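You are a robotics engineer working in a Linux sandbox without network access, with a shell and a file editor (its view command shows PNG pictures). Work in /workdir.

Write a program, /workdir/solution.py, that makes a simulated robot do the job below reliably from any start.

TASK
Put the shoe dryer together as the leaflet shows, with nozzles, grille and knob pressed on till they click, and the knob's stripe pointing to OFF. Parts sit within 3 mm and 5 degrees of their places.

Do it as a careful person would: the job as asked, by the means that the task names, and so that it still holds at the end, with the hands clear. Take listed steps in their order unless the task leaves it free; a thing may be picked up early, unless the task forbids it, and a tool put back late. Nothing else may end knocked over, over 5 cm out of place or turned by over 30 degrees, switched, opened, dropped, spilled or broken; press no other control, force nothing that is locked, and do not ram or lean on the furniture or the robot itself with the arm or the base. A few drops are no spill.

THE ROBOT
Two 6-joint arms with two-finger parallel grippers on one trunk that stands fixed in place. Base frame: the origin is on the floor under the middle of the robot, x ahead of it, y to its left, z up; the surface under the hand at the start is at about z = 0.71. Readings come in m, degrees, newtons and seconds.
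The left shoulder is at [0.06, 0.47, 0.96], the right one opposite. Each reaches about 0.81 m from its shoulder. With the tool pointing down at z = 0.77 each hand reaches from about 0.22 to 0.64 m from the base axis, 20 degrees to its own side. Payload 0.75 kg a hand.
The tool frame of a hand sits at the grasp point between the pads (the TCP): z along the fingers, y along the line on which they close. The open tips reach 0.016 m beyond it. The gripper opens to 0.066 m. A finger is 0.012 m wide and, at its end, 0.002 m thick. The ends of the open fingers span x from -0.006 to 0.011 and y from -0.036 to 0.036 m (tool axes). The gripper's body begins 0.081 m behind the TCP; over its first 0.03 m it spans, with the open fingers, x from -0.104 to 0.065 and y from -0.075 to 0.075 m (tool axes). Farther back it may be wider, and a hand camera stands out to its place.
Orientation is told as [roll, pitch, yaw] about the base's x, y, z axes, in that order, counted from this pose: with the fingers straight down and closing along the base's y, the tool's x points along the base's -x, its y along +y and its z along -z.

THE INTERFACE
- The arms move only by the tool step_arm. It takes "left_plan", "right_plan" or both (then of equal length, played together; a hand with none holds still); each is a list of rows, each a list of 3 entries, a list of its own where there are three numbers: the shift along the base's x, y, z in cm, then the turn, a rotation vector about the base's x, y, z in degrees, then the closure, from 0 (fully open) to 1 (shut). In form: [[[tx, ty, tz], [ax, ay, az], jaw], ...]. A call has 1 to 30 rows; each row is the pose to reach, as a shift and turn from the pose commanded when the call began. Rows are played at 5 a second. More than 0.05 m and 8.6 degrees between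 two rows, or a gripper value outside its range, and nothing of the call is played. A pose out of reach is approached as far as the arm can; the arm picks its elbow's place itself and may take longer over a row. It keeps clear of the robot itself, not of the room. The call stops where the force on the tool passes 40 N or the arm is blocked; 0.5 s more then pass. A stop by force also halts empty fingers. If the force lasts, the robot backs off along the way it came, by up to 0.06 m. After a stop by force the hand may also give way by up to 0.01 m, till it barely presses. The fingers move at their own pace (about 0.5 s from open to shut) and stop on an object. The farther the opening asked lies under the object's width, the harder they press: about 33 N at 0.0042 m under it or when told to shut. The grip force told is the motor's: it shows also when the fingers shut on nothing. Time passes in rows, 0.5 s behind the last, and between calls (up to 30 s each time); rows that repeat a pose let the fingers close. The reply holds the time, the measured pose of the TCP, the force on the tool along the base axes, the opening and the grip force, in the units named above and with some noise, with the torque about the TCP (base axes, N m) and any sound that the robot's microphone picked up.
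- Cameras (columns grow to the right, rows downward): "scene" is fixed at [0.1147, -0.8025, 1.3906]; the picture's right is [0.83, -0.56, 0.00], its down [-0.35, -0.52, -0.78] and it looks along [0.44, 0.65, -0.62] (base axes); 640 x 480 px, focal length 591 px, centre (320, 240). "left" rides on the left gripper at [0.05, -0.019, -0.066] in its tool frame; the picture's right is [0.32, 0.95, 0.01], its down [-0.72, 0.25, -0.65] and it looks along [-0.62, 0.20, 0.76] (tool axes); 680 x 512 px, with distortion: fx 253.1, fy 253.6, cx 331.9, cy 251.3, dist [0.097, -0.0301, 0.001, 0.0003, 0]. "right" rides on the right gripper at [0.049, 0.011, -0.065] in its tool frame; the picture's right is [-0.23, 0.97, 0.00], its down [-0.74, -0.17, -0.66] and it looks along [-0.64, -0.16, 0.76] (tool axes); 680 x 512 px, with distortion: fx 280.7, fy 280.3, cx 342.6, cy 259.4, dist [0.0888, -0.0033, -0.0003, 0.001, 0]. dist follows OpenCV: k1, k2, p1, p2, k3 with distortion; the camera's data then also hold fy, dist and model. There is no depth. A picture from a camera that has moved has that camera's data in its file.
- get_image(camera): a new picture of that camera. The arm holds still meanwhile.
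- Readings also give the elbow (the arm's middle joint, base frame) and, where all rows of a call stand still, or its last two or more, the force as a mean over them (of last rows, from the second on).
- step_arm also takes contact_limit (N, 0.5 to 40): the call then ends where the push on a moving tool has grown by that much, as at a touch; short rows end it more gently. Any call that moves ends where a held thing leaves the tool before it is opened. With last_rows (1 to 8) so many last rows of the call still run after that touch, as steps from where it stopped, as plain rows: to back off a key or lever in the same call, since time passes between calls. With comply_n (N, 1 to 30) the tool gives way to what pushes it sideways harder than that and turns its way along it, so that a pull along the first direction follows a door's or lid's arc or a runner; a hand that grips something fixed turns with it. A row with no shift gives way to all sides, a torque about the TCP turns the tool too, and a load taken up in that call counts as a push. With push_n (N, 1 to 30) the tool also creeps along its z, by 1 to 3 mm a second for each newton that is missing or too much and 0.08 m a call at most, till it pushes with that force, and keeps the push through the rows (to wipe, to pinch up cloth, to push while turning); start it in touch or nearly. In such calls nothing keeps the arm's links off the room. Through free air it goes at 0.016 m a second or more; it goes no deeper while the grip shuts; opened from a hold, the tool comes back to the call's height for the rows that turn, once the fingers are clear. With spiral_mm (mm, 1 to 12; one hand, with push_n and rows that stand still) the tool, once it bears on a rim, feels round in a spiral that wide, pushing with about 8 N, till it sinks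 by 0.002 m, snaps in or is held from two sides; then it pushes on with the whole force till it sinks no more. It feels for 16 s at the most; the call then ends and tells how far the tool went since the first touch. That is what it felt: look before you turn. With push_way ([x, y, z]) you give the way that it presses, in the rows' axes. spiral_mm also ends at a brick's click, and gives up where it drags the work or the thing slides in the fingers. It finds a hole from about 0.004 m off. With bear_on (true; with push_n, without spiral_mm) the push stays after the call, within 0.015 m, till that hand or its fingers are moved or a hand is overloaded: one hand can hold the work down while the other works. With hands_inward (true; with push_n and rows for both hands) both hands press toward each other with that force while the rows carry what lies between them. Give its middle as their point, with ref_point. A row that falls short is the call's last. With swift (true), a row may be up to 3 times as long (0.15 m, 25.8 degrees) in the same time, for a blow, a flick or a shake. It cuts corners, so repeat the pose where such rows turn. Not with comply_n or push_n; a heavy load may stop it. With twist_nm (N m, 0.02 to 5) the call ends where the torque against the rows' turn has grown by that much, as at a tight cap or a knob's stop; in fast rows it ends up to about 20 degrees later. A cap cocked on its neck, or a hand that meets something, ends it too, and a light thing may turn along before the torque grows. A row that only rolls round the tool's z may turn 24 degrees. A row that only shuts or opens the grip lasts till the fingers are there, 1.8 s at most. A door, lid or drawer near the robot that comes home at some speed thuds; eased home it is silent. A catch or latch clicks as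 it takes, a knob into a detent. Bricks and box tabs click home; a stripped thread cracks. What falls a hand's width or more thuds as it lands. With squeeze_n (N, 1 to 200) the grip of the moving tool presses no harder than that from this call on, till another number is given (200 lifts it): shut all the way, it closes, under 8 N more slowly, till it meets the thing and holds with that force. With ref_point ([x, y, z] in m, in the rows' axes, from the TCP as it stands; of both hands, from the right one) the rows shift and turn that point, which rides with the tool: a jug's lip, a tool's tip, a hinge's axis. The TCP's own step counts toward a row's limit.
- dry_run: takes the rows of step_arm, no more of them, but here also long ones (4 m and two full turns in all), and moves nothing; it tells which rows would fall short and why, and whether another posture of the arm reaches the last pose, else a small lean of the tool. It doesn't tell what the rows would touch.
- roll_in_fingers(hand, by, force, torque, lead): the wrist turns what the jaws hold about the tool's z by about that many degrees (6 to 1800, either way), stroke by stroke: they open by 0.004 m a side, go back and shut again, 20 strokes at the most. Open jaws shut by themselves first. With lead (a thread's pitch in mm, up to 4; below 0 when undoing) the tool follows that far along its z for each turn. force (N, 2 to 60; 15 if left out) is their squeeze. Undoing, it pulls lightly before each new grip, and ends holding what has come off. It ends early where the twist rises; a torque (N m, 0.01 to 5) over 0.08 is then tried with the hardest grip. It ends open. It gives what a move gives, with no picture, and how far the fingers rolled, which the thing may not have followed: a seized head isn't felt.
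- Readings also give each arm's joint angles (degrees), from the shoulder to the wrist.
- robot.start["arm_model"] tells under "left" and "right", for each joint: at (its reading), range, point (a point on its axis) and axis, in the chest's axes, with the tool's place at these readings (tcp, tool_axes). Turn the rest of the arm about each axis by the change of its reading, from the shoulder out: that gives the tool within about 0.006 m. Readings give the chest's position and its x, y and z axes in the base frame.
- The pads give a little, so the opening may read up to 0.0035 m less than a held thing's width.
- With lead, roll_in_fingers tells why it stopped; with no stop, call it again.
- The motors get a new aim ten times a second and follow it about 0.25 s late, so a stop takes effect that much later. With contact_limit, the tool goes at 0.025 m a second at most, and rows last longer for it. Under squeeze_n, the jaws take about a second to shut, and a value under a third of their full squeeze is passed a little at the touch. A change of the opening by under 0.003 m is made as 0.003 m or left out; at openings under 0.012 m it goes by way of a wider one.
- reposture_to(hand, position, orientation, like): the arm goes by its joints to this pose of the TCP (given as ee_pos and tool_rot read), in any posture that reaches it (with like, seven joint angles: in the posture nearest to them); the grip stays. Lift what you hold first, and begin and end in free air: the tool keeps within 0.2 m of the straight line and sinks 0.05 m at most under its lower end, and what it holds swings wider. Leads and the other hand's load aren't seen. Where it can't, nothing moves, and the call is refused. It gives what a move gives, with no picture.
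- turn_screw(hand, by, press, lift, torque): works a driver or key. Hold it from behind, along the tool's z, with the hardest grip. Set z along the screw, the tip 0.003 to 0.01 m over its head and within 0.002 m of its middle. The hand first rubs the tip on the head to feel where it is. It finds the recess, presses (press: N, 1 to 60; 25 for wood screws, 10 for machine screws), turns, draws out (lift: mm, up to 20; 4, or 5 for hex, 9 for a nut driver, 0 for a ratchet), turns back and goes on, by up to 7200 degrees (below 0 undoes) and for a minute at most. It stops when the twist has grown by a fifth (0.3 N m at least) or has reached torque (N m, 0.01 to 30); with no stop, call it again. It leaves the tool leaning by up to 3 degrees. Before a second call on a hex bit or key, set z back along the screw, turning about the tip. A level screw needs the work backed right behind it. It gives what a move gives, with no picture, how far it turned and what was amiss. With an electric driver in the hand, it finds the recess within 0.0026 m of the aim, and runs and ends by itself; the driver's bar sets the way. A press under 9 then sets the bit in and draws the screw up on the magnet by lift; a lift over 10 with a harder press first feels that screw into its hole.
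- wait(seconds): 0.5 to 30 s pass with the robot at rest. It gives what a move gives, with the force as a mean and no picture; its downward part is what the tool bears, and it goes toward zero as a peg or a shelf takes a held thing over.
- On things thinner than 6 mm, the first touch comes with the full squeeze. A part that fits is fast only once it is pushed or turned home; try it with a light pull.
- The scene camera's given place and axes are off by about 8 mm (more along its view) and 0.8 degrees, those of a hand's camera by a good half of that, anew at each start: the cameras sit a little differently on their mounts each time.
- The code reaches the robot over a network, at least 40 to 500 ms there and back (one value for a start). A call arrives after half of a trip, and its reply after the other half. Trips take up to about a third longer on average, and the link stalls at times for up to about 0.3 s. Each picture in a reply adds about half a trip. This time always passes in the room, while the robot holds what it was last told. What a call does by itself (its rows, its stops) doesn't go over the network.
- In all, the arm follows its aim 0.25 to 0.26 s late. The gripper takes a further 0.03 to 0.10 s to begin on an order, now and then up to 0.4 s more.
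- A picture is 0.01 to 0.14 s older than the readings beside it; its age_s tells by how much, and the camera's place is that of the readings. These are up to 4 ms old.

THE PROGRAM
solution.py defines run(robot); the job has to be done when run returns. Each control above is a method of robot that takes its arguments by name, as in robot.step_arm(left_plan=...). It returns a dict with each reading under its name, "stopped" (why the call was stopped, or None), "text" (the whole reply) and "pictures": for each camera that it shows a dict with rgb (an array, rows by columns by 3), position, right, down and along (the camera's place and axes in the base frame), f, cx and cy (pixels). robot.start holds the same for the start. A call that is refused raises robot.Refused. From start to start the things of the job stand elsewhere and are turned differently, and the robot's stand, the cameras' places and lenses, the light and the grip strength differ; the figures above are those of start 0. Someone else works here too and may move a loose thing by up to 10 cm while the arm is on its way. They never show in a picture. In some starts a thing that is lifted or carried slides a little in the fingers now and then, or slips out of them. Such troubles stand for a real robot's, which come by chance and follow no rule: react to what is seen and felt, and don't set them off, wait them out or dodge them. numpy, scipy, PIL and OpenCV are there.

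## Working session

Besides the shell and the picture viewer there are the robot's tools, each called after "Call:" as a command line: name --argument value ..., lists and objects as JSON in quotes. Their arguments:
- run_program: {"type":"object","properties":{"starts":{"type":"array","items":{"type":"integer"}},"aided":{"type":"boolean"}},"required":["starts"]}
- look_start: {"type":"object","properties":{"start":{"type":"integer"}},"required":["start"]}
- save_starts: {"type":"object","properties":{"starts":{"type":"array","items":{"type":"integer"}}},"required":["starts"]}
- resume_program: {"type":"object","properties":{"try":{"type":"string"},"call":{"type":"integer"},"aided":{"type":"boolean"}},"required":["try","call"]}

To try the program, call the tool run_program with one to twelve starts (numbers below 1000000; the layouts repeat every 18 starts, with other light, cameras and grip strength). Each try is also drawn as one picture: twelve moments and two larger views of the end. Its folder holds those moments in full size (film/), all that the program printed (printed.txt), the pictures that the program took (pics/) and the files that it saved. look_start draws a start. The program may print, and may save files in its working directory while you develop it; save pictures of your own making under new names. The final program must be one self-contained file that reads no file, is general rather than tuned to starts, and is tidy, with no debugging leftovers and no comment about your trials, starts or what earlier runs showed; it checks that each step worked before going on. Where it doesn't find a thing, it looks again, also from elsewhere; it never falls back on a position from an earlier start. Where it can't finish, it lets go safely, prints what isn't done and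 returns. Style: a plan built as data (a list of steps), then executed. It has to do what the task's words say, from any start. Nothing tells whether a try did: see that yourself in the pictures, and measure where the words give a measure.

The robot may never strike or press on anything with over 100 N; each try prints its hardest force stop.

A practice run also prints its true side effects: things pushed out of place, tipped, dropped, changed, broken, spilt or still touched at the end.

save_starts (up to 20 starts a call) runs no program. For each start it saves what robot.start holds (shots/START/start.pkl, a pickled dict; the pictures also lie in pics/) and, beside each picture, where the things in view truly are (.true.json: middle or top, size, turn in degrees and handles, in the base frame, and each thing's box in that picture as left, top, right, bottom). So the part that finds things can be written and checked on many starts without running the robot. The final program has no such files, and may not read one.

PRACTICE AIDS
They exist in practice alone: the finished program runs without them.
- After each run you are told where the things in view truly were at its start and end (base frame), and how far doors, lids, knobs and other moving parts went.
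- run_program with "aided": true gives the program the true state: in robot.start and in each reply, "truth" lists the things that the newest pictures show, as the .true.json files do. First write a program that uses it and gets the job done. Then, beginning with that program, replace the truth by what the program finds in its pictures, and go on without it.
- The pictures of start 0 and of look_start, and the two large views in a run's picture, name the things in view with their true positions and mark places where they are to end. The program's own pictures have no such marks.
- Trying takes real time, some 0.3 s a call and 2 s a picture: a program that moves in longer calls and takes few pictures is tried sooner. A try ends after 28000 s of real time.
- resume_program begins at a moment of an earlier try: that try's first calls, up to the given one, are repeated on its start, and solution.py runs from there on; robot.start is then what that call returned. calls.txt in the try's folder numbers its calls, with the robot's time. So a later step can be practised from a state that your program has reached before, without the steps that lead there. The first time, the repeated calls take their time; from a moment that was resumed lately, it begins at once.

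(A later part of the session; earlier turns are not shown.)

View /tmp/a.png

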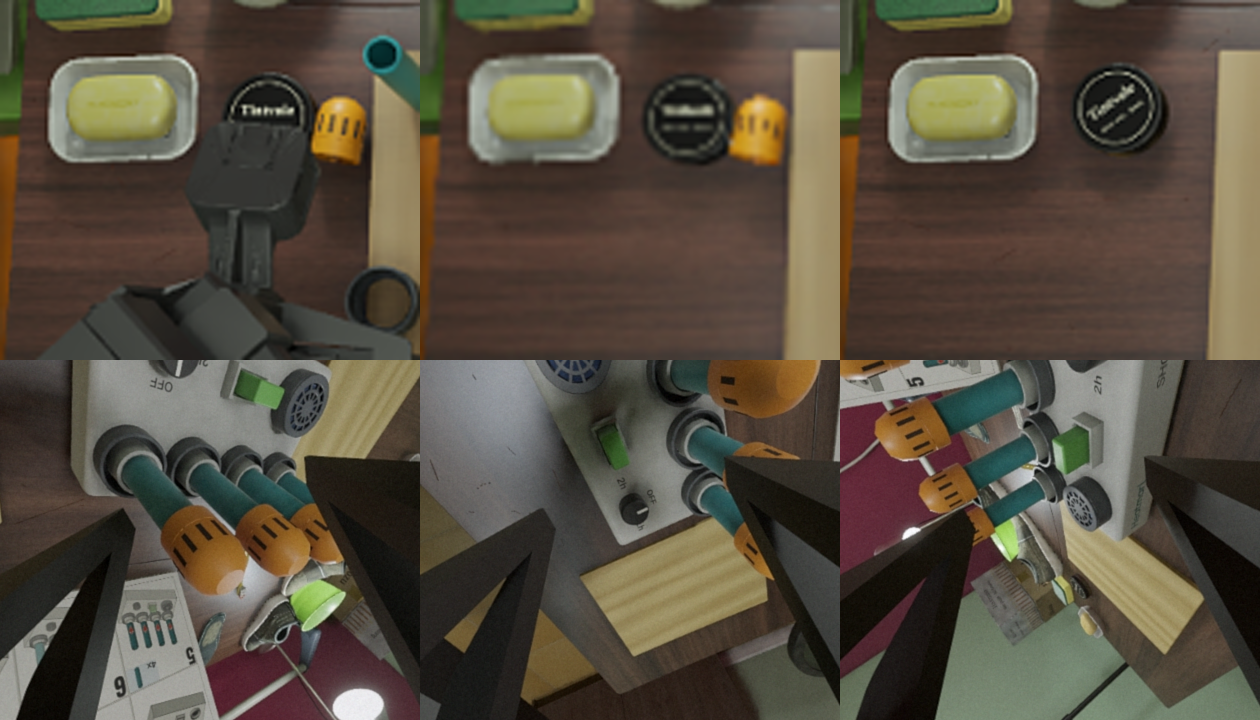

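```bash
cd /workdir && wc -l src/* && cat src/f_room.py
```

```text
    94 src/a_head.py
   231 src/b_arm.py
   224 src/c_view.py
   317 src/d_shape.py
   228 src/e_find.py
   233 src/f_room.py
   168 src/g_plan.py
   159 src/h_scout.py
   377 src/i_fitter.py
    63 src/j_run.py
  2094 total
# ---------------------------------------------------------------- free space

# The hand as balls (x, y, z, radius) in the tool's axes; a finger's y counts outward from its pad.
FINGER_BALLS = np.array([[-1, 1, 15.5, 1.5], [6.5, 1, 15.5, 1.5], [-4, 4, 5, 3], [7, 4, 5, 3],
                         [-7, 8, -8, 5], [7.5, 8, -8, 5], [-10.5, 12, -22, 7.5], [8, 12, -22, 7.5],
                         [-13.5, 15, -40, 11.5], [11.5, 15, -40, 11.5], [-17, 16, -60, 16],
                         [12, 16, -60, 16], [-4, 20, -88, 23]]) * MM
PALM_BALLS = np.array([[0, 35, -108, 28], [0, -35, -108, 28], [0, 0, -108, 28], [0, 0, -140, 35],
                       [0, 0, -172, 33], [-50, 0, -105, 24], [-80, 0, -107, 28], [35, 0, -100, 18]]) * MM
KIT = {PIPE: 4, NOZZLE: 4, FILTER: 1, CARTRIDGE: 1, GRILLE: 1, CUP: 4, KNOB: 1}
BOARD = 8 * MM
# The left half of the robot's trunk, as boxes: middle and half size.
TRUNK = np.array([[[0, 0, 0.4], [0.178, 0.6, 0.435]], [[0, 0.47, 0.4], [0.153, 0.075, 0.53]]])


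def box_distance(beyond):
    """The distance from a box, given how far points lie beyond each pair of its faces."""
    return length(np.maximum(beyond, 0)) + np.minimum(beyond.max(-1), 0)


def arm_balls(arm, q, width, as_read=False):
    """Middles (... x n x 3) and radii of balls that cover fingers, hand and forearm."""
    fingers = FINGER_BALLS + [0, width / 2, 0, 0]
    camera = np.array([57, 15 * arm.sign, -75, 19]) * MM
    hand = np.vstack([fingers, fingers * [1, -1, 1, 1], PALM_BALLS, camera])
    elbow, wrist, tool = arm.links(q, as_read)
    forearm = np.linspace(wrist[..., :3, 3], elbow[..., :3, 3], 7, axis=-2)[..., :5, :]
    return np.concatenate([to_world(tool, hand[:, :3]), forearm], -2), np.r_[hand[:, 3], [0.036] * 5]


def trunk_gap(arm, q, width):
    """How far postures keep from the trunk, as the robot itself reckons it."""
    middles, radii = arm_balls(arm, q, width, as_read=True)
    gaps = [box_distance(np.abs(np.abs(middles) - middle) - half) for middle, half in TRUNK]
    return (np.min(gaps, 0) - radii).min(-1)


def part_balls(body):
    """Middles and radii of balls that cover a part, in its own frame."""
    radius = body.half[:2].max()
    reach = max(0, body.half[2] - 0.6 * radius)
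    count = 1 + int(np.ceil(1.5 * reach / radius))
    return np.outer(np.linspace(-reach, reach, count), UP), np.full(count, radius)


class Room:
    """What is known of the table and of all that stands on it."""

    CELL = 3 * MM

    def __init__(self, base):
        self.base, self.parts = base, []
        self.table = base.centre[2] - DECK_HEIGHT * base.scale
        self.ground = ground_grid(*WORK_AREA, self.CELL, self.table + BOARD)
        self.boards = self.flat = np.ones(self.ground.shape[:2], "u1")
        self.clutter = KDTree(np.zeros((0, 3)))
        self.gone = []          # parts as they were thought to lie before they were found anew
        self.snags = []         # tool poses at which the present job has gone wrong

    @property
    def bodies(self):
        return [self.base, *self.parts]

    def besides(self, *bodies):
        return [body for body in self.bodies if body not in bodies]

    def known(self):
        """The bodies that pictures should show; the hands keep clear of the lost ones' places as well."""
        return [body for body in self.bodies if not body.lost]

    def loose(self, kind=None):
        return [part for part in self.parts if not part.seat and not part.lost and kind in (None, part.kind)]

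    def lost(self, kind=None):
        return [part for part in self.parts if part.lost and kind in (None, part.kind)]

    def seated(self, kind=None):
        return [part for part in self.parts if part.seat and kind in (None, part.kind)]

    def missing(self, kind):
        return KIT[kind] - len(self.loose(kind) + self.seated(kind))

    def doubts_about(self, found):
        """How often a part of this kind has been missed in this place."""
        return max((old.doubts for old in self.gone + self.lost()
                    if old.kind is found.kind and length(old.centre - found.centre) < 5 * MM), default=0)

    def note(self, found):
        """Enter a part that a search has found, in place of the nearest lost one of its kind."""
        lost = self.lost(found.kind)
        if lost:
            old = min(lost, key=lambda part: length(part.centre - found.centre))
            # A pipe's ends look alike; its top lies toward where it has fallen.
            top = old.pose[:3, 2] + old.pose[2, 2] * unit((found.centre - old.centre) * [1, 1, 0])
            if found.kind is PIPE and found.pose[:3, 2] @ top < 0:
                found.pose = found.pose @ turn("x", np.pi)
            self.parts.remove(old)
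            self.gone.append(old)
        self.parts.append(found)

    def dryer(self):
        """The base and the parts that sit on it, as one body."""
        solids = [solid.shifted(to_local(self.base.pose, part.centre) / self.base.scale)
                  for part in self.seated() for solid in part.kind.solids]
        return Body(Kind("dryer", BASE.solids + solids, is_part=False), self.base.pose, self.base.scale)

    def move_dryer(self, pose):
        move = pose @ inverse(self.base.pose)
        for body in [self.base, *self.seated()]:
            body.pose = move @ body.pose

    def chart(self, views, cloud):
        """Map the boards, the places flat enough to set a part down, and the other things."""
        def woodiness(view, plan):
            hue, saturation = hue_and_saturation(plan / view.arm.white)
            return ((np.abs(hue - 66 * DEG) < 15 * DEG) & (saturation > 0.55 * view.arm.wood)
                    & (plan[..., 0] > np.percentile(view.rgb[::8, ::8, 0], 60)))

        wood = overlay(views, self.ground, woodiness) > 0.55
        wood = ndimage.binary_opening(ndimage.binary_fill_holes(wood), iterations=6)
        patches, count = ndimage.label(wood)
        places = (np.array([body.centre for body in self.bodies]) - self.ground[0, 0])[:, 1::-1] / self.CELL
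        among = cv2.fillConvexPoly(np.zeros(wood.shape, "u1"), cv2.convexHull(places.astype("i4")), 1) > 0
        self.boards = np.zeros(wood.shape, "u1")
        for patch in (patches == k + 1 for k in range(count)):
            if (patch & among).sum() > 500:
                outline = cv2.boxPoints(cv2.minAreaRect(np.argwhere(patch)[:, ::-1].astype("f4")))
                cv2.fillConvexPoly(self.boards, np.round(outline).astype("i4"), 1)
        self.flat = self.CELL * (ndimage.distance_transform_edt(self.boards)
                                 + ndimage.distance_transform_edt(1 - self.boards)) * among
        self.boards = cv2.dilate(self.boards, np.ones((3, 3), "u1"))
        cloud = cloud[(cloud[:, 2] > self.table + 2 * BOARD) & (cloud[:, 0] > WORK_AREA[0][0] + 0.05)]
        cloud = cloud[np.min([body.distance(cloud) for body in self.bodies], 0) > 0.012]
        company = KDTree(cloud).query_ball_point(cloud, 0.015, return_length=True)
        self.clutter = KDTree(cloud[company >= 8])

    def floor(self, points):
        """The height of the table or board under points."""
        cells = (points - self.ground[0, 0])[..., 1::-1] / self.CELL
        return self.table + BOARD * sample(self.boards, cells)

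    def gaps(self, points, bodies):
        """The distance of points from the table and the given bodies."""
        gaps = points[..., 2] - self.floor(points)
        for body in bodies:
            near = length(points - body.centre) < length(body.half) + 0.07
            if near.any():
                local = np.abs(to_local(body.pose, points[near]))
                if body.kind.is_round:
                    local = np.c_[length(local[:, :2]), np.zeros(len(local)), local[:, 2]]
                gaps[near] = np.minimum(gaps[near], body.distance(points[near]) if body.kind is BASE
                                        else box_distance(local - body.half))
        return gaps

    def clutter_gaps(self, points):
        """The distance of points from features seen on other things; a rough guide only."""
        return self.clutter.query(points, distance_upper_bound=0.08)[0] - 0.01

    def crowding(self, arm, q, width, bodies):
        """A cost for postures that come close to things; infinite where they would touch."""
        middles, radii = arm_balls(arm, q, width)
        wanted = np.minimum(4 * MM + 0.7 * radii, 0.018)
        room = (self.gaps(middles, bodies) - radii) / wanted
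        tightest = np.minimum(room.min(-1), trunk_gap(arm, q, width) / 0.017)
        rough = np.clip(1 - (self.clutter_gaps(middles) - radii) / wanted, 0, 1).max(-1)
        return np.where(tightest > 0.2, 4 * np.clip(1 - tightest, 0, 1) ** 2 + 2 * rough ** 2, np.inf)

    def wariness(self, tools):
        """A cost for tool poses that are like those at which something went wrong."""
        return sum(2 * np.exp(-(angle_between(tools, snag) / (15 * DEG)) ** 2)
                   * (length((tools - snag)[..., :3, 3]) < 0.08) for snag in self.snags)

    def route(self, arm, goal):
        """Postures that lead the arm, with what it holds, over everything to a goal."""
        load, width = arm.load, arm.width if arm.load else arm.opening

        def lifted(q, height):
            reach = length((arm.tool_at(q)[:3, 3] - arm.shoulder)[:2])
            angle = height / max(reach, 0.3)
            return np.clip(q + angle * np.array([0, -1.5, 0.5, 0, 0.8, 0]), JOINT_LOW, JOINT_HIGH)

        def strain(corners):
            q = resampled(np.array([arm.q, *corners]), 61)
            middles, radii = arm_balls(arm, q, width)
            if load:
                own, sizes = part_balls(load)
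                carried = to_world(arm.tool_at(q) @ arm.held, own)
                middles, radii = np.concatenate([middles, carried], 1), np.r_[radii, sizes]
            gaps = np.minimum(self.gaps(middles, self.besides(load)), self.clutter_gaps(middles) + 0.01) - radii
            gone = np.minimum(gaps[0] + 0.3 * length(middles - middles[0]),
                              gaps[-1] + 0.3 * length(middles - middles[-1]))
            shortfall = np.maximum(np.minimum(gone - 3 * MM, 0.03) - gaps, 0)
            return shortfall.max() + 3 * sum(max(0, min(each[[0, -1]].min(), 0.012) - each.min())
                                             for each in (gaps, trunk_gap(arm, q, width)))

        routes = []
        for out, back in sorted(itertools.product((0, 0.04, 0.09, 0.15, 0.22), repeat=2), key=sum):
            corners = [lifted(q, height) for q, height in ((arm.q, out), (goal, back)) if height] + [goal]
            routes.append((strain(corners), len(routes), corners))
            if routes[-1][0] == 0:
                break
        if min(routes)[0] > 0.002: trace("route", min(routes)[0] / MM, min(routes)[1])  # DEV
        return min(routes)[2]

    def spots(self, part, count):
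        """Flat, roomy places for setting a part down, some way apart."""
        cells = self.ground[::3, ::3][self.flat[::3, ::3] > length(part.half) + 8 * MM]
        raised = cells + 0.02 * UP
        room = np.min([self.clutter_gaps(raised), *(body.distance(raised) for body in self.besides(part))], 0)
        worth = np.where(room > length(part.half) + 0.015,
                         np.minimum(room, 0.09) - 0.25 * np.abs(cells[:, 1]) - 0.1 * np.abs(cells[:, 0] - 0.35), -1)
        spots = []
        while len(spots) < count and len(worth) and worth.max() > -1:
            spots.append(cells[worth.argmax()])
            worth[length(cells - spots[-1]) < 0.06] = -1
        return [np.r_[spot[:2], self.floor(spot)] for spot in spots]

    def base_slide(self, arms):
        """The free shift of the base that brings its sockets within easy reach; none if they are in reach."""
        ways = np.mgrid[-12:1, -10:11, :1].reshape(3, -1).T * 0.01
        sockets = to_world(self.base.pose, np.array(SOCKETS) * MM) + ways[:, None]
        reach = np.min([length((sockets - arm.shoulder)[..., :2]) for arm in arms], 0).max(-1)
        corners = np.c_[CORNERS * (self.base.half[:2] + 5 * MM), np.full(5, 4 * MM - 2 * self.base.half[2])]
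        outline = to_world(self.base.pose, resampled(corners, 81))
        if reach[length(ways).argmin()] > 0.715:
            for way in ways[np.argsort(5 * np.maximum(reach - 0.69, 0) + length(ways))]:
                swept = outline + np.linspace(0, way, 12)[:, None]
                free = np.minimum(self.gaps(swept, self.loose()), self.clutter_gaps(swept + 0.02 * UP)) > 0
                if (free >= free[0]).all():
                    return way
        return np.zeros(3)
```

```bash
cd /workdir && cat src/g_plan.py
```

```text
# ---------------------------------------------------------------- choosing grips

# Where on its axis a part is gripped, and how far the fingertips reach past that point, in mm.
GRIPPING = {CARTRIDGE: [(8, 6), (5, 2.5)], FILTER: [(3.5, 4)], KNOB: [(3, 6)], GRILLE: [(3, 6)],
            CUP: [(2.5, 5)], PIPE: [(38, 7), (15, 7)], NOZZLE: [(-3, 7), (-3, 3.5)]}
FINGERTIP = np.array([2.6, 0, 17]) * MM
TAKING, LEAVING = 16 * MM, 9 * MM       # how much wider than a part the fingers open
RELAY_COST = 2.0


@dataclass(eq=False)
class Grip:
    """How an arm takes a part, and what that costs."""
    cost: float
    arm: Arm = None
    hold: np.ndarray = None     # the tool's pose in the part's frame
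    goal: np.ndarray = None     # where the part is to go
    slack: float = TAKING       # how much wider than the part the fingers open
    direct: bool = True         # whether the goal is its seat


def symmetries(kind):
    """The turns that leave a part's outer shape as it is."""
    spins = turn("z", np.arange(0, 360, 10 if kind.is_round else 180) * DEG)
    return np.concatenate([spins, turn("x", np.pi) @ spins]) if kind.two_ended else spins


def free_turns(kind):
    """The turns that make no difference to a part at all; the knob's stripe allows none."""
    return symmetries(kind)[:1 if kind is KNOB else None]


def holds(part):
    """Tool poses for gripping a part by its sides, apart from its symmetries, and their costs."""
    leans = (np.arange(-110, 111, 5) if part.kind.two_ended else np.arange(-180, 180, 6)) * DEG
    ends = np.where(np.abs(leans) > 111 * DEG, -1, 1)
    sides = (0,) if part.kind.is_round else (np.pi / 2, 0)
    poses = [turn("z", side) @ shift(z=np.minimum(height, ends * height) * MM) @ turn("y", np.pi - leans)
             @ shift(*UP * bite * MM - FINGERTIP) for height, bite in GRIPPING[part.kind] for side in sides]
    return np.concatenate(poses), np.concatenate([0.4 * k + 0.5 * np.sin(leans) ** 2 for k in range(len(poses))])


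def grip_width(part, hold):
    return 2 * (part.half[0] if part.kind.is_round else np.abs(hold[..., :3, 1]) @ part.half)


def posture_cost(arm, q):
    """Postures near the ends of the joints' ranges are clumsy."""
    margins = np.minimum(q - JOINT_LOW, JOINT_HIGH - q) / (np.array([10, 10, 22, 30, 22, 20]) * DEG)
    return np.where(arm.leeway(q) > 0, 2 * (np.clip(1 - margins, 0, 1) ** 2).sum(-1)
                    + 0.05 * q[..., 3] ** 2 + 0.02 * q[..., 5] ** 2, np.inf)


def reach_costs(room, arm, part, tools, opening):
    """The cost of having the open tool at poses round a part, and of coming there from above and behind."""
    stations = arm.joints_for(np.stack([tools, shift(z=0.045) @ tools, tools @ shift(z=-0.045)]))
    costs = posture_cost(arm, stations)
    costs = costs[0] + 0.2 * costs[1:].sum(0)
    openings = np.broadcast_to(np.round(opening, 4), costs.shape)
    for width in np.unique(openings):
        for q, weight in zip(stations, (1, 0.3, 0.3)):
            able = np.isfinite(costs) & (openings == width)
            if able.any():
                costs[able] += weight * room.crowding(arm, q[able], width, room.besides(part))
    return costs + 0.5 * np.arccos(np.clip(-tools[..., 2, 2], -1, 1)) ** 2 + room.wariness(tools)


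def viewpoints(room, arm, point, distance, count):
    """Postures from which the arm's camera sees a place between its fingers, from different sides."""
    headings, leans, spins = np.mgrid[0:360:20, 5:60:10, 0:360:30].reshape(3, -1) * DEG
    eye, sight = np.array([0.05, 0, -0.066]), np.array([-0.26, 0, 0.97])
    tools = tool_pose(point, headings, leans, spins) @ shift(*-(eye + distance * sight))
    q, sights = arm.joints_for(tools), tools[:, :3, :3] @ sight
    costs = posture_cost(arm, q) + 3 * (1 + sights[:, 2]) + room.wariness(tools)
    able = np.isfinite(costs)
    middles, radii = arm_balls(arm, q[able], OPENING)
    gaps = (np.minimum(room.gaps(middles, room.bodies), room.clutter_gaps(middles)) - radii).min(-1)
    costs[able] += np.where(np.minimum(gaps, trunk_gap(arm, q[able], OPENING)) > 0.02, 0, np.inf)
    lines = point - sights[able, None] * np.linspace(0.06, 0.14, 7)[:, None]
    costs[able] += 3 * np.clip(1 - room.gaps(lines, room.bodies).min(-1) / 0.025, 0, 1)
    chosen = []
    while len(chosen) < count and np.isfinite(costs.min()):
        chosen.append(costs.argmin())
        costs += 4 * np.exp(-(length(sights - sights[chosen[-1]]) / 0.4) ** 2)
    if not chosen and distance > 0.45:
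        raise Setback(f"the {arm.side} arm can't get a view of that place")
    return q[chosen] if chosen else viewpoints(room, arm, point, distance + 0.08, count)


class Planner:
    """Weighs the ways of getting one part to a place, in one go or by way of the table."""

    def __init__(self, room, arms, part):
        self.room, self.arms, self.part = room, arms, part
        plain, self.hold_costs = holds(part)
        self.holds = symmetries(part.kind)[:, None] @ plain
        self.tables = {}
        self.spots = room.spots(part, 8)
        yaws = np.arange(0, 360, 90) if part.kind is KNOB else np.arange(0, 180, 180 if part.kind.is_round else 30)
        upright = [*turn("z", yaws * DEG)]
        self.stance_sets = upright, upright + [stance for stance in stances(part.kind) if stance[2, 2] < 0.5]

    def costs_at(self, arm, pose, slack):
        key = arm.side, pose.tobytes(), slack
        if key not in self.tables:
            opening = np.minimum(OPENING, grip_width(self.part, self.holds) + slack)
            self.tables[key] = reach_costs(self.room, arm, self.part, pose @ self.holds, opening)
        return self.tables[key]

    def carry(self, source, goal):
        """The best grip for taking the part from one pose to another."""
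        grips = []
        for arm, (slack, risk) in itertools.product(self.arms, ((TAKING, 0), (LEAVING, 1))):
            take, put = self.costs_at(arm, source, slack), self.costs_at(arm, goal, LEAVING)
            total = take + (put if self.part.kind is KNOB else put.min(0)) + self.hold_costs
            best = np.unravel_index(total.argmin(), total.shape)
            grips.append(Grip(total[best] + risk, arm, self.holds[best], goal, slack))
        return min(grips, key=lambda grip: grip.cost)

    def in_place(self, goal):
        """A grip that serves both where the part is and at a goal, with no stop between."""
        grip = self.carry(self.part.pose, goal)
        if not np.isfinite(grip.cost):
            raise Setback(f"neither hand can get at the {self.part.kind.name}")
        return grip

    def rests(self, attitudes):
        """Poses in which the part can be set down for another grip."""
        return [shift(*spot + UP * self.part.moved_to(stance).depth()) @ stance
                for spot in self.spots for stance in attitudes]

    def nearest_rest(self, arm):
        """The best pose for setting the part down as the arm holds it now, or else where it came from."""
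        for attitudes in self.stance_sets:
            rests = self.rests(attitudes)
            costs = [reach_costs(self.room, arm, self.part, rest @ free_turns(self.part.kind) @ inverse(arm.held),
                                 arm.width + LEAVING).min() for rest in rests]
            if np.isfinite(min(costs, default=np.inf)):
                return rests[np.argmin(costs)]
        return arm.taken_from

    def away_from(self, point):
        """The best grip for setting the part down well clear of a place."""
        attitudes = self.stance_sets[int(abs(self.part.pose[2, 2]) < 0.5)]
        grips = [self.carry(self.part.pose, rest) for rest in self.rests(attitudes)
                 if length(rest[:2, 3] - point[:2]) > 0.13]
        return min(grips, key=lambda grip: grip.cost, default=Grip(np.inf))

    def cheapest(self, source, goal, rests, stops):
        """The grip that begins the cheapest way to a goal with so many stops at the most."""
        best = self.carry(source, goal)
        for rest in rests if stops and best.cost > RELAY_COST else ():
            leg = self.carry(source, rest)
            if leg.cost + RELAY_COST < best.cost:
                leg.cost += RELAY_COST + self.cheapest(rest, goal, rests, stops - 1).cost
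                leg.direct = False
                best = min(best, leg, key=lambda grip: grip.cost)
        return best

    def first_leg(self, goal):
        """The grip to begin with; a part is laid on its side only where nothing else will do."""
        for stops, attitudes in enumerate(self.stance_sets, 1):
            best = self.cheapest(self.part.pose, goal, self.rests(attitudes), stops)
            if np.isfinite(best.cost) or not np.isfinite(self.carry(goal, goal).cost):
                break
        return best
```

```bash
cd /workdir && cat src/i_fitter.py
```

```text
# ---------------------------------------------------------------- handling parts

def backed_off(tool, distance):
    return shift(z=distance / 2) @ tool @ shift(z=-distance / 2)


class Handler(Scout):
    """Takes parts, carries them and sets them down."""

    def confirm(self, arm, part, leeway):
        """Correct a part's pose by a new picture; a Setback if that doesn't show it there."""
        seen = fit(part, [arm.look()], leeway, self.room.known())
        trace("seen", (seen.centre - part.centre) / MM, angle_between(seen.pose, part.pose) / DEG, seen.match, seen.shown)  # DEV
        part.doubt(seen, patience=0 if part.seat else 2)
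        if part.lost:
            raise Setback(f"the {part.kind.name} is no longer where it was")
        if seen.match > 0.22:
            part.pose = seen.pose

    def close_on(self, part, grip):
        """Close in on a part, looking as the hand comes nearer, and grip it."""
        arm, width = grip.arm, grip_width(part, grip.hold)
        self.travel(arm, arm.joints_for(backed_off(part.pose @ grip.hold, 0.07)), width + grip.slack)
        self.confirm(arm, part, [3, 3, 0.5, 1.5, 1.5, 4, 0])
        arm.move(backed_off(part.pose @ grip.hold, 0.035))
        self.confirm(arm, part, [2, 2, 0.5, 1, 1, 3, 0.5])
        for slack in (grip.slack, 4 * MM, -1.5 * MM):       # draws a finger off a neighbour that it lands on
            arm.opening = width + slack
            if arm.settle(part.pose @ grip.hold, FINGERTIP, 1.3 * MM) < 3 * MM:
                break
        self.confirm(arm, part, [1, 1, 0.3, 0.5, 0.5, 2, 2])
        if length(arm.miss(part.pose @ grip.hold, FINGERTIP)) > 4 * MM:
            raise Setback(f"the fingers did not get round the {part.kind.name}")
        arm.work_fingers(0)
        trace("closed", arm.width / MM, width / MM)  # DEV
        if not -5.5 * MM < arm.width - width < 1.5 * MM:
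            if not part.seat:
                part.lose()
            raise Setback(f"the fingers did not close on the {part.kind.name}")
        arm.hold(part, shift(*-to_local(arm.tool, part.centre)[1] * arm.tool[:3, 1]) @ part.pose)
        arm.taken_from, part.doubts = part.pose, 0

    def take(self, part, grip):
        self.close_on(part, grip)
        grip.arm.move(shift(z=0.035) @ grip.arm.tool)
        self.measure_load(grip.arm)

    def measure_load(self, arm):
        """See how the part lies in the fingers: as before, sunk by its weight, pivoted, or slid some other way."""
        part, views, others, axes = arm.load, [arm.look()], self.room.known(), arm.tool[:3, :3]
        level = unit(np.cross(axes[:, 1], UP))
        still = fit(part, views, [0.4, 0.2, 0.4, 0.5, 0.8, 0.5, 1], others, axes, (5, 3))
        sunk = best_fit(part, shift(z=np.linspace(0, -10, 5) * MM) @ part.pose, views, [1, 0.3, 2, 2, 3, 2, 0.5],
                        others, axes=np.c_[level, axes[:, 1], np.cross(level, axes[:, 1])], reaches=(5, 3))
        pivots = arm.tool @ shift(z=12 * MM) @ turn("y", np.array([-6, -3, 3, 6]) * DEG) @ shift(z=-12 * MM)
        pivoted = best_fit(part, pivots @ arm.held, views, [1, 0.3, 1, 1, 3, 1, 0.5], others, axes=axes, reaches=(5, 3))
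        slid = fit(part, views, [4, 0.5, 4, 4, 8, 4, 0.5], others, axes, (18, 10, 5, 3))
        trust = {still: 1.15, sunk: 1, pivoted: 1, slid: 0.9}
        seen = max(trust, key=lambda trial: trust[trial] * trial.match)
        trace("inhand", arm.held[:3, 3] / MM, still.match, sunk.match, slid.match, (seen.centre - part.centre) / MM, angle_between(seen.pose, part.pose) / DEG, arm.width / MM, "SLID" * (seen is not still))  # DEV
        keep("inhand", part.kind.name, inverse(arm.tool) @ seen.pose, part.scale, arm.held)  # DEV
        arm.hold(part, seen.pose)

    def bring_over(self, arm, goal, height):
        """Carry the part to above a goal, turned as suits the arm; gives the goal so turned."""
        part = arm.load
        goals = goal @ free_turns(part.kind)
        costs = reach_costs(self.room, arm, part, shift(z=3 * MM) @ goals @ inverse(arm.held), arm.width + LEAVING)
        if not np.isfinite(costs.min()) and goal is not arm.taken_from:
            raise Setback(f"the {part.kind.name} can't be set down as it is held")
        goal = goals[costs.argmin()]
        self.travel(arm, arm.joints_for(shift(z=height + 0.025) @ goal @ inverse(arm.held)))
        return goal

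    def let_go(self, arm, tool, point):
        arm.push(tool, point, 0)
        arm.load = None
        arm.work_fingers(arm.width + LEAVING + 2 * MM)
        arm.move(shift(z=0.02) @ backed_off(arm.tool, 0.04))

    def set_down(self, arm, goal):
        """Stand the part on the table."""
        goal = self.bring_over(arm, goal, 0.01)
        self.measure_load(arm)
        tool, middle = goal @ inverse(arm.held), arm.held[:3, 3]
        arm.move(tool, 0.15)
        for _ in range(4):
            tool = shift(z=min(0.0, arm.miss(tool, middle)[2])) @ tool
            arm.push(tool, middle, 3)
            if arm.miss(tool, middle)[2] > -2.5 * MM:
                break
        self.let_go(arm, tool, middle)

    def handiest(self, tools, costs):
        """Of tool poses with costs for each arm, the cheapest arm and pose."""
        if not np.isfinite(np.min(costs)):
            raise Setback("neither hand can get there")
        return self.arms[np.min(costs, 1).argmin()], tools[np.min(costs, 0).argmin()]

    def draw_near(self):
        """If the base stands too far off, take it by the walls of its slot and slide it nearer."""
        room, way = self.room, self.room.base_slide(self.arms)
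        if length(way) > 0.015:
            trace("DRAW", way * 100)  # DEV
            headings, leans = np.mgrid[0:360:90, -60:65:5].reshape(2, -1) * DEG
            tools = room.base.pose @ tool_pose((SLOT + 5 * UP) * MM, headings, leans) @ shift(*-FINGERTIP)
            arm, tool = self.handiest(tools, [
                reach_costs(room, arm, None, tools, 0.052) + posture_cost(arm, arm.joints_for(shift(*way) @ tools))
                for arm in self.arms])
            self.travel(arm, arm.joints_for(backed_off(tool, 0.07)), 0.052)
            arm.settle(tool, FINGERTIP, 1.3 * MM)
            arm.work_fingers(0)
            arm.move(shift(*way) @ tool, 0.12)
            room.move_dryer(shift(*arm.miss(tool, FINGERTIP)[:2]) @ room.base.pose)
            self.let_go(arm, arm.tool, FINGERTIP)
            self.check_dryer(arm)

    def free_hands(self):
        """Lift the hands straight out of the work, and stand what they hold on the table."""
        for arm in self.arms if self.room else ():
            if arm.load and (arm.load.seat or arm.dropped_load()):
                arm.load.lost, arm.load = not arm.load.seat, None
            if arm.tool[2, 3] < self.room.table + 0.25:
                if not arm.load:
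                    arm.work_fingers(arm.width + LEAVING)
                rises = np.linspace(max(0.05, self.room.table + 0.17 - arm.tool[2, 3]), 0, 8)
                tools = shift(z=rises) @ arm.tool
                arm.move(tools[np.argmax(arm.leeway(arm.joints_for(tools)) > -5 * DEG)])
        for arm in self.arms:
            if arm.load:
                self.measure_load(arm)
                self.set_down(arm, Planner(self.room, self.arms, arm.load).nearest_rest(arm))

    def recover(self):
        """After a setback: note where it came, free the hands and see where the dryer stands."""
        if self.room and self.room.parts:
            self.room.snags += [arm.tool for arm in self.arms]
            self.free_hands()
            self.check_dryer()

    def withdraw(self):
        self.free_hands()
        for arm in self.arms:
            self.park(arm)


# ---------------------------------------------------------------- fitting parts

@dataclass(eq=False)
class Seat:
    """A part's place on the base; lengths in mm."""
    kind: Kind
    at: tuple               # on the deck
    height: float           # of the part's underside over the deck
    entry: float            # how far above that the part meets its seat
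    force: float = 4        # the least push that it gets, N
    short: float = 0        # how far above home the fingers may have to let go
    tight: bool = False     # it may bind as soon as it enters
    clicks: bool = False
    part: Body = None

    def pose(self, base):
        middle = np.array(self.at) * MM + UP * (self.height * MM + self.kind.half[2])
        return base.pose @ shift(*middle * base.scale)

    def errors(self, part, base):
        """How far a part lies beside and above its place, and by what angle it is off."""
        offset = inverse(self.pose(base)) @ part.pose
        if self.kind.is_round and self.kind is not KNOB:
            angle = np.arccos(min(1, abs(offset[2, 2]) if self.kind.two_ended else offset[2, 2]))
        else:
            angle = angle_between(offset, free_turns(self.kind)).min()
        return length(offset[:2, 3]), offset[2, 3], angle

    def is_filled(self):
        return self.part is not None and self.part.seat is self

    def fill(self, part, base):
        self.part, part.seat, part.pose = part, self, self.pose(base)


# Tries at finding a seat's mouth: the offset outward from the shoulder and sideways (mm), and how much the
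# arm wavers (degrees).  An arm that is held up creeps outward, so most of them begin farther in.
PROBES = [(0, 0, 0), (0, 0, 0.4), (-2, 0, 0.5), (-1, 1.5, 0.5), (-1, -1.5, 0.5), (-3.5, 0, 0.5), (1.5, 0, 0.5),
          (-2.5, 2.5, 0.5), (-2.5, -2.5, 0.5), (0.5, 2.8, 0.5), (0.5, -2.8, 0.5)]
PUSHES = (4, 9, 14, 18, 3, 22, 26)      # N; the pause frees a part that has jammed


class Fitter(Handler):
    """Puts parts on the dryer."""

    def choose(self, seats):
        """Share the parts among the seats; gives part, grip and seat for the most awkward pair, if any works."""
        parts = self.room.loose(seats[0].kind)
        goals = [shift(z=seat.short * MM) @ seat.pose(self.room.base) for seat in seats]
        grips = [[*map(Planner(self.room, self.arms, part).first_leg, goals)] for part in parts]
        pairings = ([(part, row[k], seats[k]) for part, row, k in zip(parts, grips, order)]
                    for order in itertools.permutations(range(len(seats))))
        pairs = min(pairings, key=lambda pairs: sum(min(grip.cost, 99) for _, grip, _ in pairs))
        return max((pair for pair in pairs if np.isfinite(pair[1].cost)), key=lambda pair: pair[1].cost, default=None)

    def make_way(self, kind):
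        """For parts that can't be taken: look for them anew or, if that was done, set a neighbour aside."""
        room, parts = self.room, self.room.loose(kind)
        pairs = [(length((other.centre - part.centre)[:2]) - other.depth(), part, other)
                 for part in parts if part.doubts for other in room.loose() if other is not part]
        for gap, part, other in sorted(pairs, key=lambda pair: pair[0]):
            grip = Planner(room, self.arms, other).away_from(part.centre) if gap < 0.07 else Grip(np.inf)
            if np.isfinite(grip.cost):
                trace("ASIDE", other.kind.name, gap, grip.cost, grip.goal[:3, 3] * 100)  # DEV
                if self.examine(grip.arm, other):
                    self.take(other, grip)
                    self.set_down(grip.arm, grip.goal)
                return
        for part in parts:
            part.lose()
        raise Setback(f"no {kind.name} within reach was found")

    def line_up(self, arm, goal):
        """Measure the part in the fingers; gives the tool's pose that puts it at a goal, and the part's foot."""
        self.measure_load(arm)
        home = goal @ inverse(arm.held)
        return home, to_local(home, goal[:3, 3] - UP * arm.load.half[2])

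    def enter(self, arm, goal, seat):
        """Feel the part into the mouth of its seat; gives the tool's pose at home and the part's foot."""
        entry = seat.entry * MM * self.room.base.scale
        outward = unit((goal[:3, 3] - arm.shoulder) * [1, 1, 0]) * MM
        for out, aside, sway in PROBES:
            arm.move(shift(z=entry + 13 * MM) @ goal @ inverse(arm.held), 0.2)
            home, foot = self.line_up(arm, goal)
            tried = shift(*out * outward + aside * np.cross(UP, outward)) @ home
            arm.settle(shift(z=entry + 3.5 * MM) @ tried, foot, 1 * MM)
            arm.feel_down(shift(z=entry - 3.5 * MM) @ tried, sway * DEG)
            trace("dip", sway, arm.miss(home, foot) / MM - UP * entry / MM)  # DEV
            if arm.miss(home, foot)[2] > entry - 4 * MM:
                arm.bear_down(tried, foot, (2, 6, 11) if seat.tight and sway else (2, 6), entry - 4 * MM)
            if arm.miss(home, foot)[2] < entry - 4 * MM or arm.clicked():
                return tried, foot
        raise Setback(f"the {arm.load.kind.name} does not find its seat")

    def drive_home(self, arm, goal, seat):
        """Enter the seat and push the part home; if it sticks, see whether it has cocked, and right it."""
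        home, foot = self.enter(arm, goal, seat)
        if arm.miss(home, foot)[2] > 12 * MM:
            arm.move(shift(z=3 * MM) @ home, 0.12)
        enough = (-6 if seat.clicks else seat.short + 1.5) * MM
        for _ in range(3):
            arm.bear_down(home, foot, PUSHES, enough, seat.force)
            if arm.clicked() or arm.miss(home, foot)[2] < enough:
                break
            arm.push(home, foot, 0)
            home, foot = self.line_up(arm, goal)
            trace("STUCK", arm.miss(home, foot) / MM, angle_between(home, arm.tool) / DEG)  # DEV
            arm.push(home, foot, 0)
        self.let_go(arm, home, foot)

    def insert(self, arm, seat):
        """Put the part that an arm holds on its seat."""
        def hover():
            goal = shift(z=seat.short * MM) @ seat.pose(self.room.base)
            return shift(z=-seat.short * MM) @ self.bring_over(arm, goal, (seat.entry + 15) * MM)

        part, goal = arm.load, hover()
        if self.sight_dryer([arm.look()])[1] > 2 * MM:
            self.check_dryer(self.other(arm))
            goal = hover()
        arm.heard = ""
        try:
            self.drive_home(arm, goal, seat)
        finally:
            if arm.clicked():
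                seat.fill(part, self.room.base)

    def press_top(self, part, seat):
        """Press a part home with the tips of shut fingers."""
        headings, leans, spins = np.mgrid[0:360:15, 0:55:5, 0:360:90].reshape(3, -1) * DEG
        tools = tool_pose(part.centre + UP * part.half[2], headings, leans, spins) @ shift(*-FINGERTIP)
        arm, tool = self.handiest(tools, [reach_costs(self.room, arm, part, tools, 0.0) + 2 * leans ** 2
                                          for arm in self.arms])
        self.travel(arm, arm.joints_for(shift(z=0.045) @ tool))
        arm.work_fingers(0)
        arm.settle(shift(z=7 * MM) @ tool, FINGERTIP, 1.3 * MM)
        arm.heard = ""
        arm.bear_down(tool, FINGERTIP, (3, 10, 16, 21, 25, 28))
        if arm.clicked():
            seat.fill(part, self.room.base)
        arm.push(tool, FINGERTIP, 0)
        arm.move(shift(z=0.045) @ tool)

    def inspect(self, arm, part, seat):
        """See how a part sits: squarely on its seat, unless another pose fits clearly better."""
        room, views = self.room, self.look_round(arm, part.centre, 0.17, 2)
        dryer, moved = self.sight_dryer(views)
        if moved > 3 * MM:
            self.check_dryer(arm)
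        elif moved > 1 * MM:
            room.move_dryer(dryer.pose)
        places = seat.pose(room.base) @ free_turns(part.kind)
        place = places[angle_between(places, part.pose).argmin()]
        square = best_fit(part, shift(z=np.array([0, 5, 10]) * MM) @ place, views,
                          [0.7, 0.7, 2, 0.4, 0.4, 6, 0], room.known())
        askew = best_fit(part, [part.pose, *shift(z=seat.entry * MM / 2) @ place @ wobbles(part.kind)[:5]],
                         views, RESTING, room.known())
        seen = likelier(square, askew, 0.04 if seat.clicks else 0.1)
        part.pose = seen.pose
        trace("RESULT", part.kind.name, np.array(seat.errors(part, room.base)) / [MM, MM, DEG], square.match, askew.match, np.array(seat.errors(askew, room.base)) / [MM, MM, DEG])  # DEV
        if seen.match < (0.1 if part.seat else 0.22):
            part.lose()
            raise Setback(f"the {part.kind.name} is not on its seat")
        return seat.errors(part, room.base)

    def secure(self, arm, part, seat):
        """Check a part that was put on its seat, and press it again if it is proud, cocked or has not clicked."""
        aside, above, angle = self.inspect(arm, part, seat)
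        for height, tilt in ((1.5 * MM, 2.2 * DEG), (2.2 * MM, 3.5 * DEG)):
            is_home = above < height and abs(part.pose[2, 2]) > np.cos(tilt) and (part.seat or not seat.clicks)
            if is_home or aside > 5 * MM or part.kind in (CUP, PIPE):
                break
            self.press_top(part, seat)
            aside, above, angle = self.inspect(arm, part, seat)
        in_place = aside < 2.5 * MM and above < 2.2 * MM and angle < 4.5 * DEG
        if part.seat or (in_place and not seat.clicks):
            seat.fill(part, self.room.base)
        elif in_place and part.kind is NOZZLE:
            self.take_back(part, seat)
        else:
            raise Setback(f"the {part.kind.name} does not sit right")

    def take_back(self, nozzle, seat):
        """A nozzle that is home and won't click is on a pipe's wrong end: lift it off, to turn the pipe over."""
        self.take(nozzle, Planner(self.room, self.arms, nozzle).in_place(nozzle.pose))
        pipe = next(pipe for pipe in self.room.seated(PIPE) if pipe.seat.at == seat.at)
        pipe.seat, pipe.pose = None, pipe.pose @ turn("x", np.pi)
        raise Setback("a nozzle does not click on this end of its pipe")

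    def mount(self, *seats):
        """Bring one part onto one of the seats, or to a place from which it can get there."""
        self.seek_parts([seats[0].kind])
        self.draw_near()
        choice = self.choose(seats)
        if not choice:
            self.make_way(seats[0].kind)
            return
        part, grip, seat = choice
        trace("====", part.kind.name, grip.arm.side, "lean", np.arccos(-grip.hold[2, 2]) / DEG, "cost", grip.cost, "seat" if grip.direct else "relay")  # DEV
        planned = part.pose
        if not self.examine(grip.arm, part):
            return
        if length(part.centre - planned[:3, 3]) > 3 * MM or angle_between(part.pose, planned) > 5 * DEG:
            grip = Planner(self.room, self.arms, part).first_leg(shift(z=seat.short * MM) @ seat.pose(self.room.base))
            trace("replanned", grip.arm.side, grip.cost, grip.direct)  # DEV
        if np.isfinite(grip.cost):
            self.take(part, grip)
            if grip.direct:
                self.insert(grip.arm, seat)
                self.secure(grip.arm, part, seat)
                self.room.snags.clear()
            else:
                self.set_down(grip.arm, grip.goal)

    def turn_off(self):
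        """Check that the knob's stripe points to OFF, and turn the knob if it doesn't."""
        knob = self.room.seated(KNOB)[0]
        for tolerance in (2, 2.5, 3, 4):
            if self.inspect(self.nearest(knob.centre), knob, knob.seat)[2] < tolerance * DEG:
                return
            off = knob.seat.pose(self.room.base)
            grip = Planner(self.room, self.arms, knob).in_place(off)
            self.close_on(knob, grip)
            lack = twist_of(off @ inverse(knob.pose))[5]
            trace("TURN", lack / DEG)  # DEV
            grip.arm.move(knob.pose @ turn("z", lack) @ inverse(grip.arm.held), 0.15)
            self.let_go(grip.arm, grip.arm.tool, FINGERTIP)
        raise Setback("the knob's stripe does not come to OFF")
```

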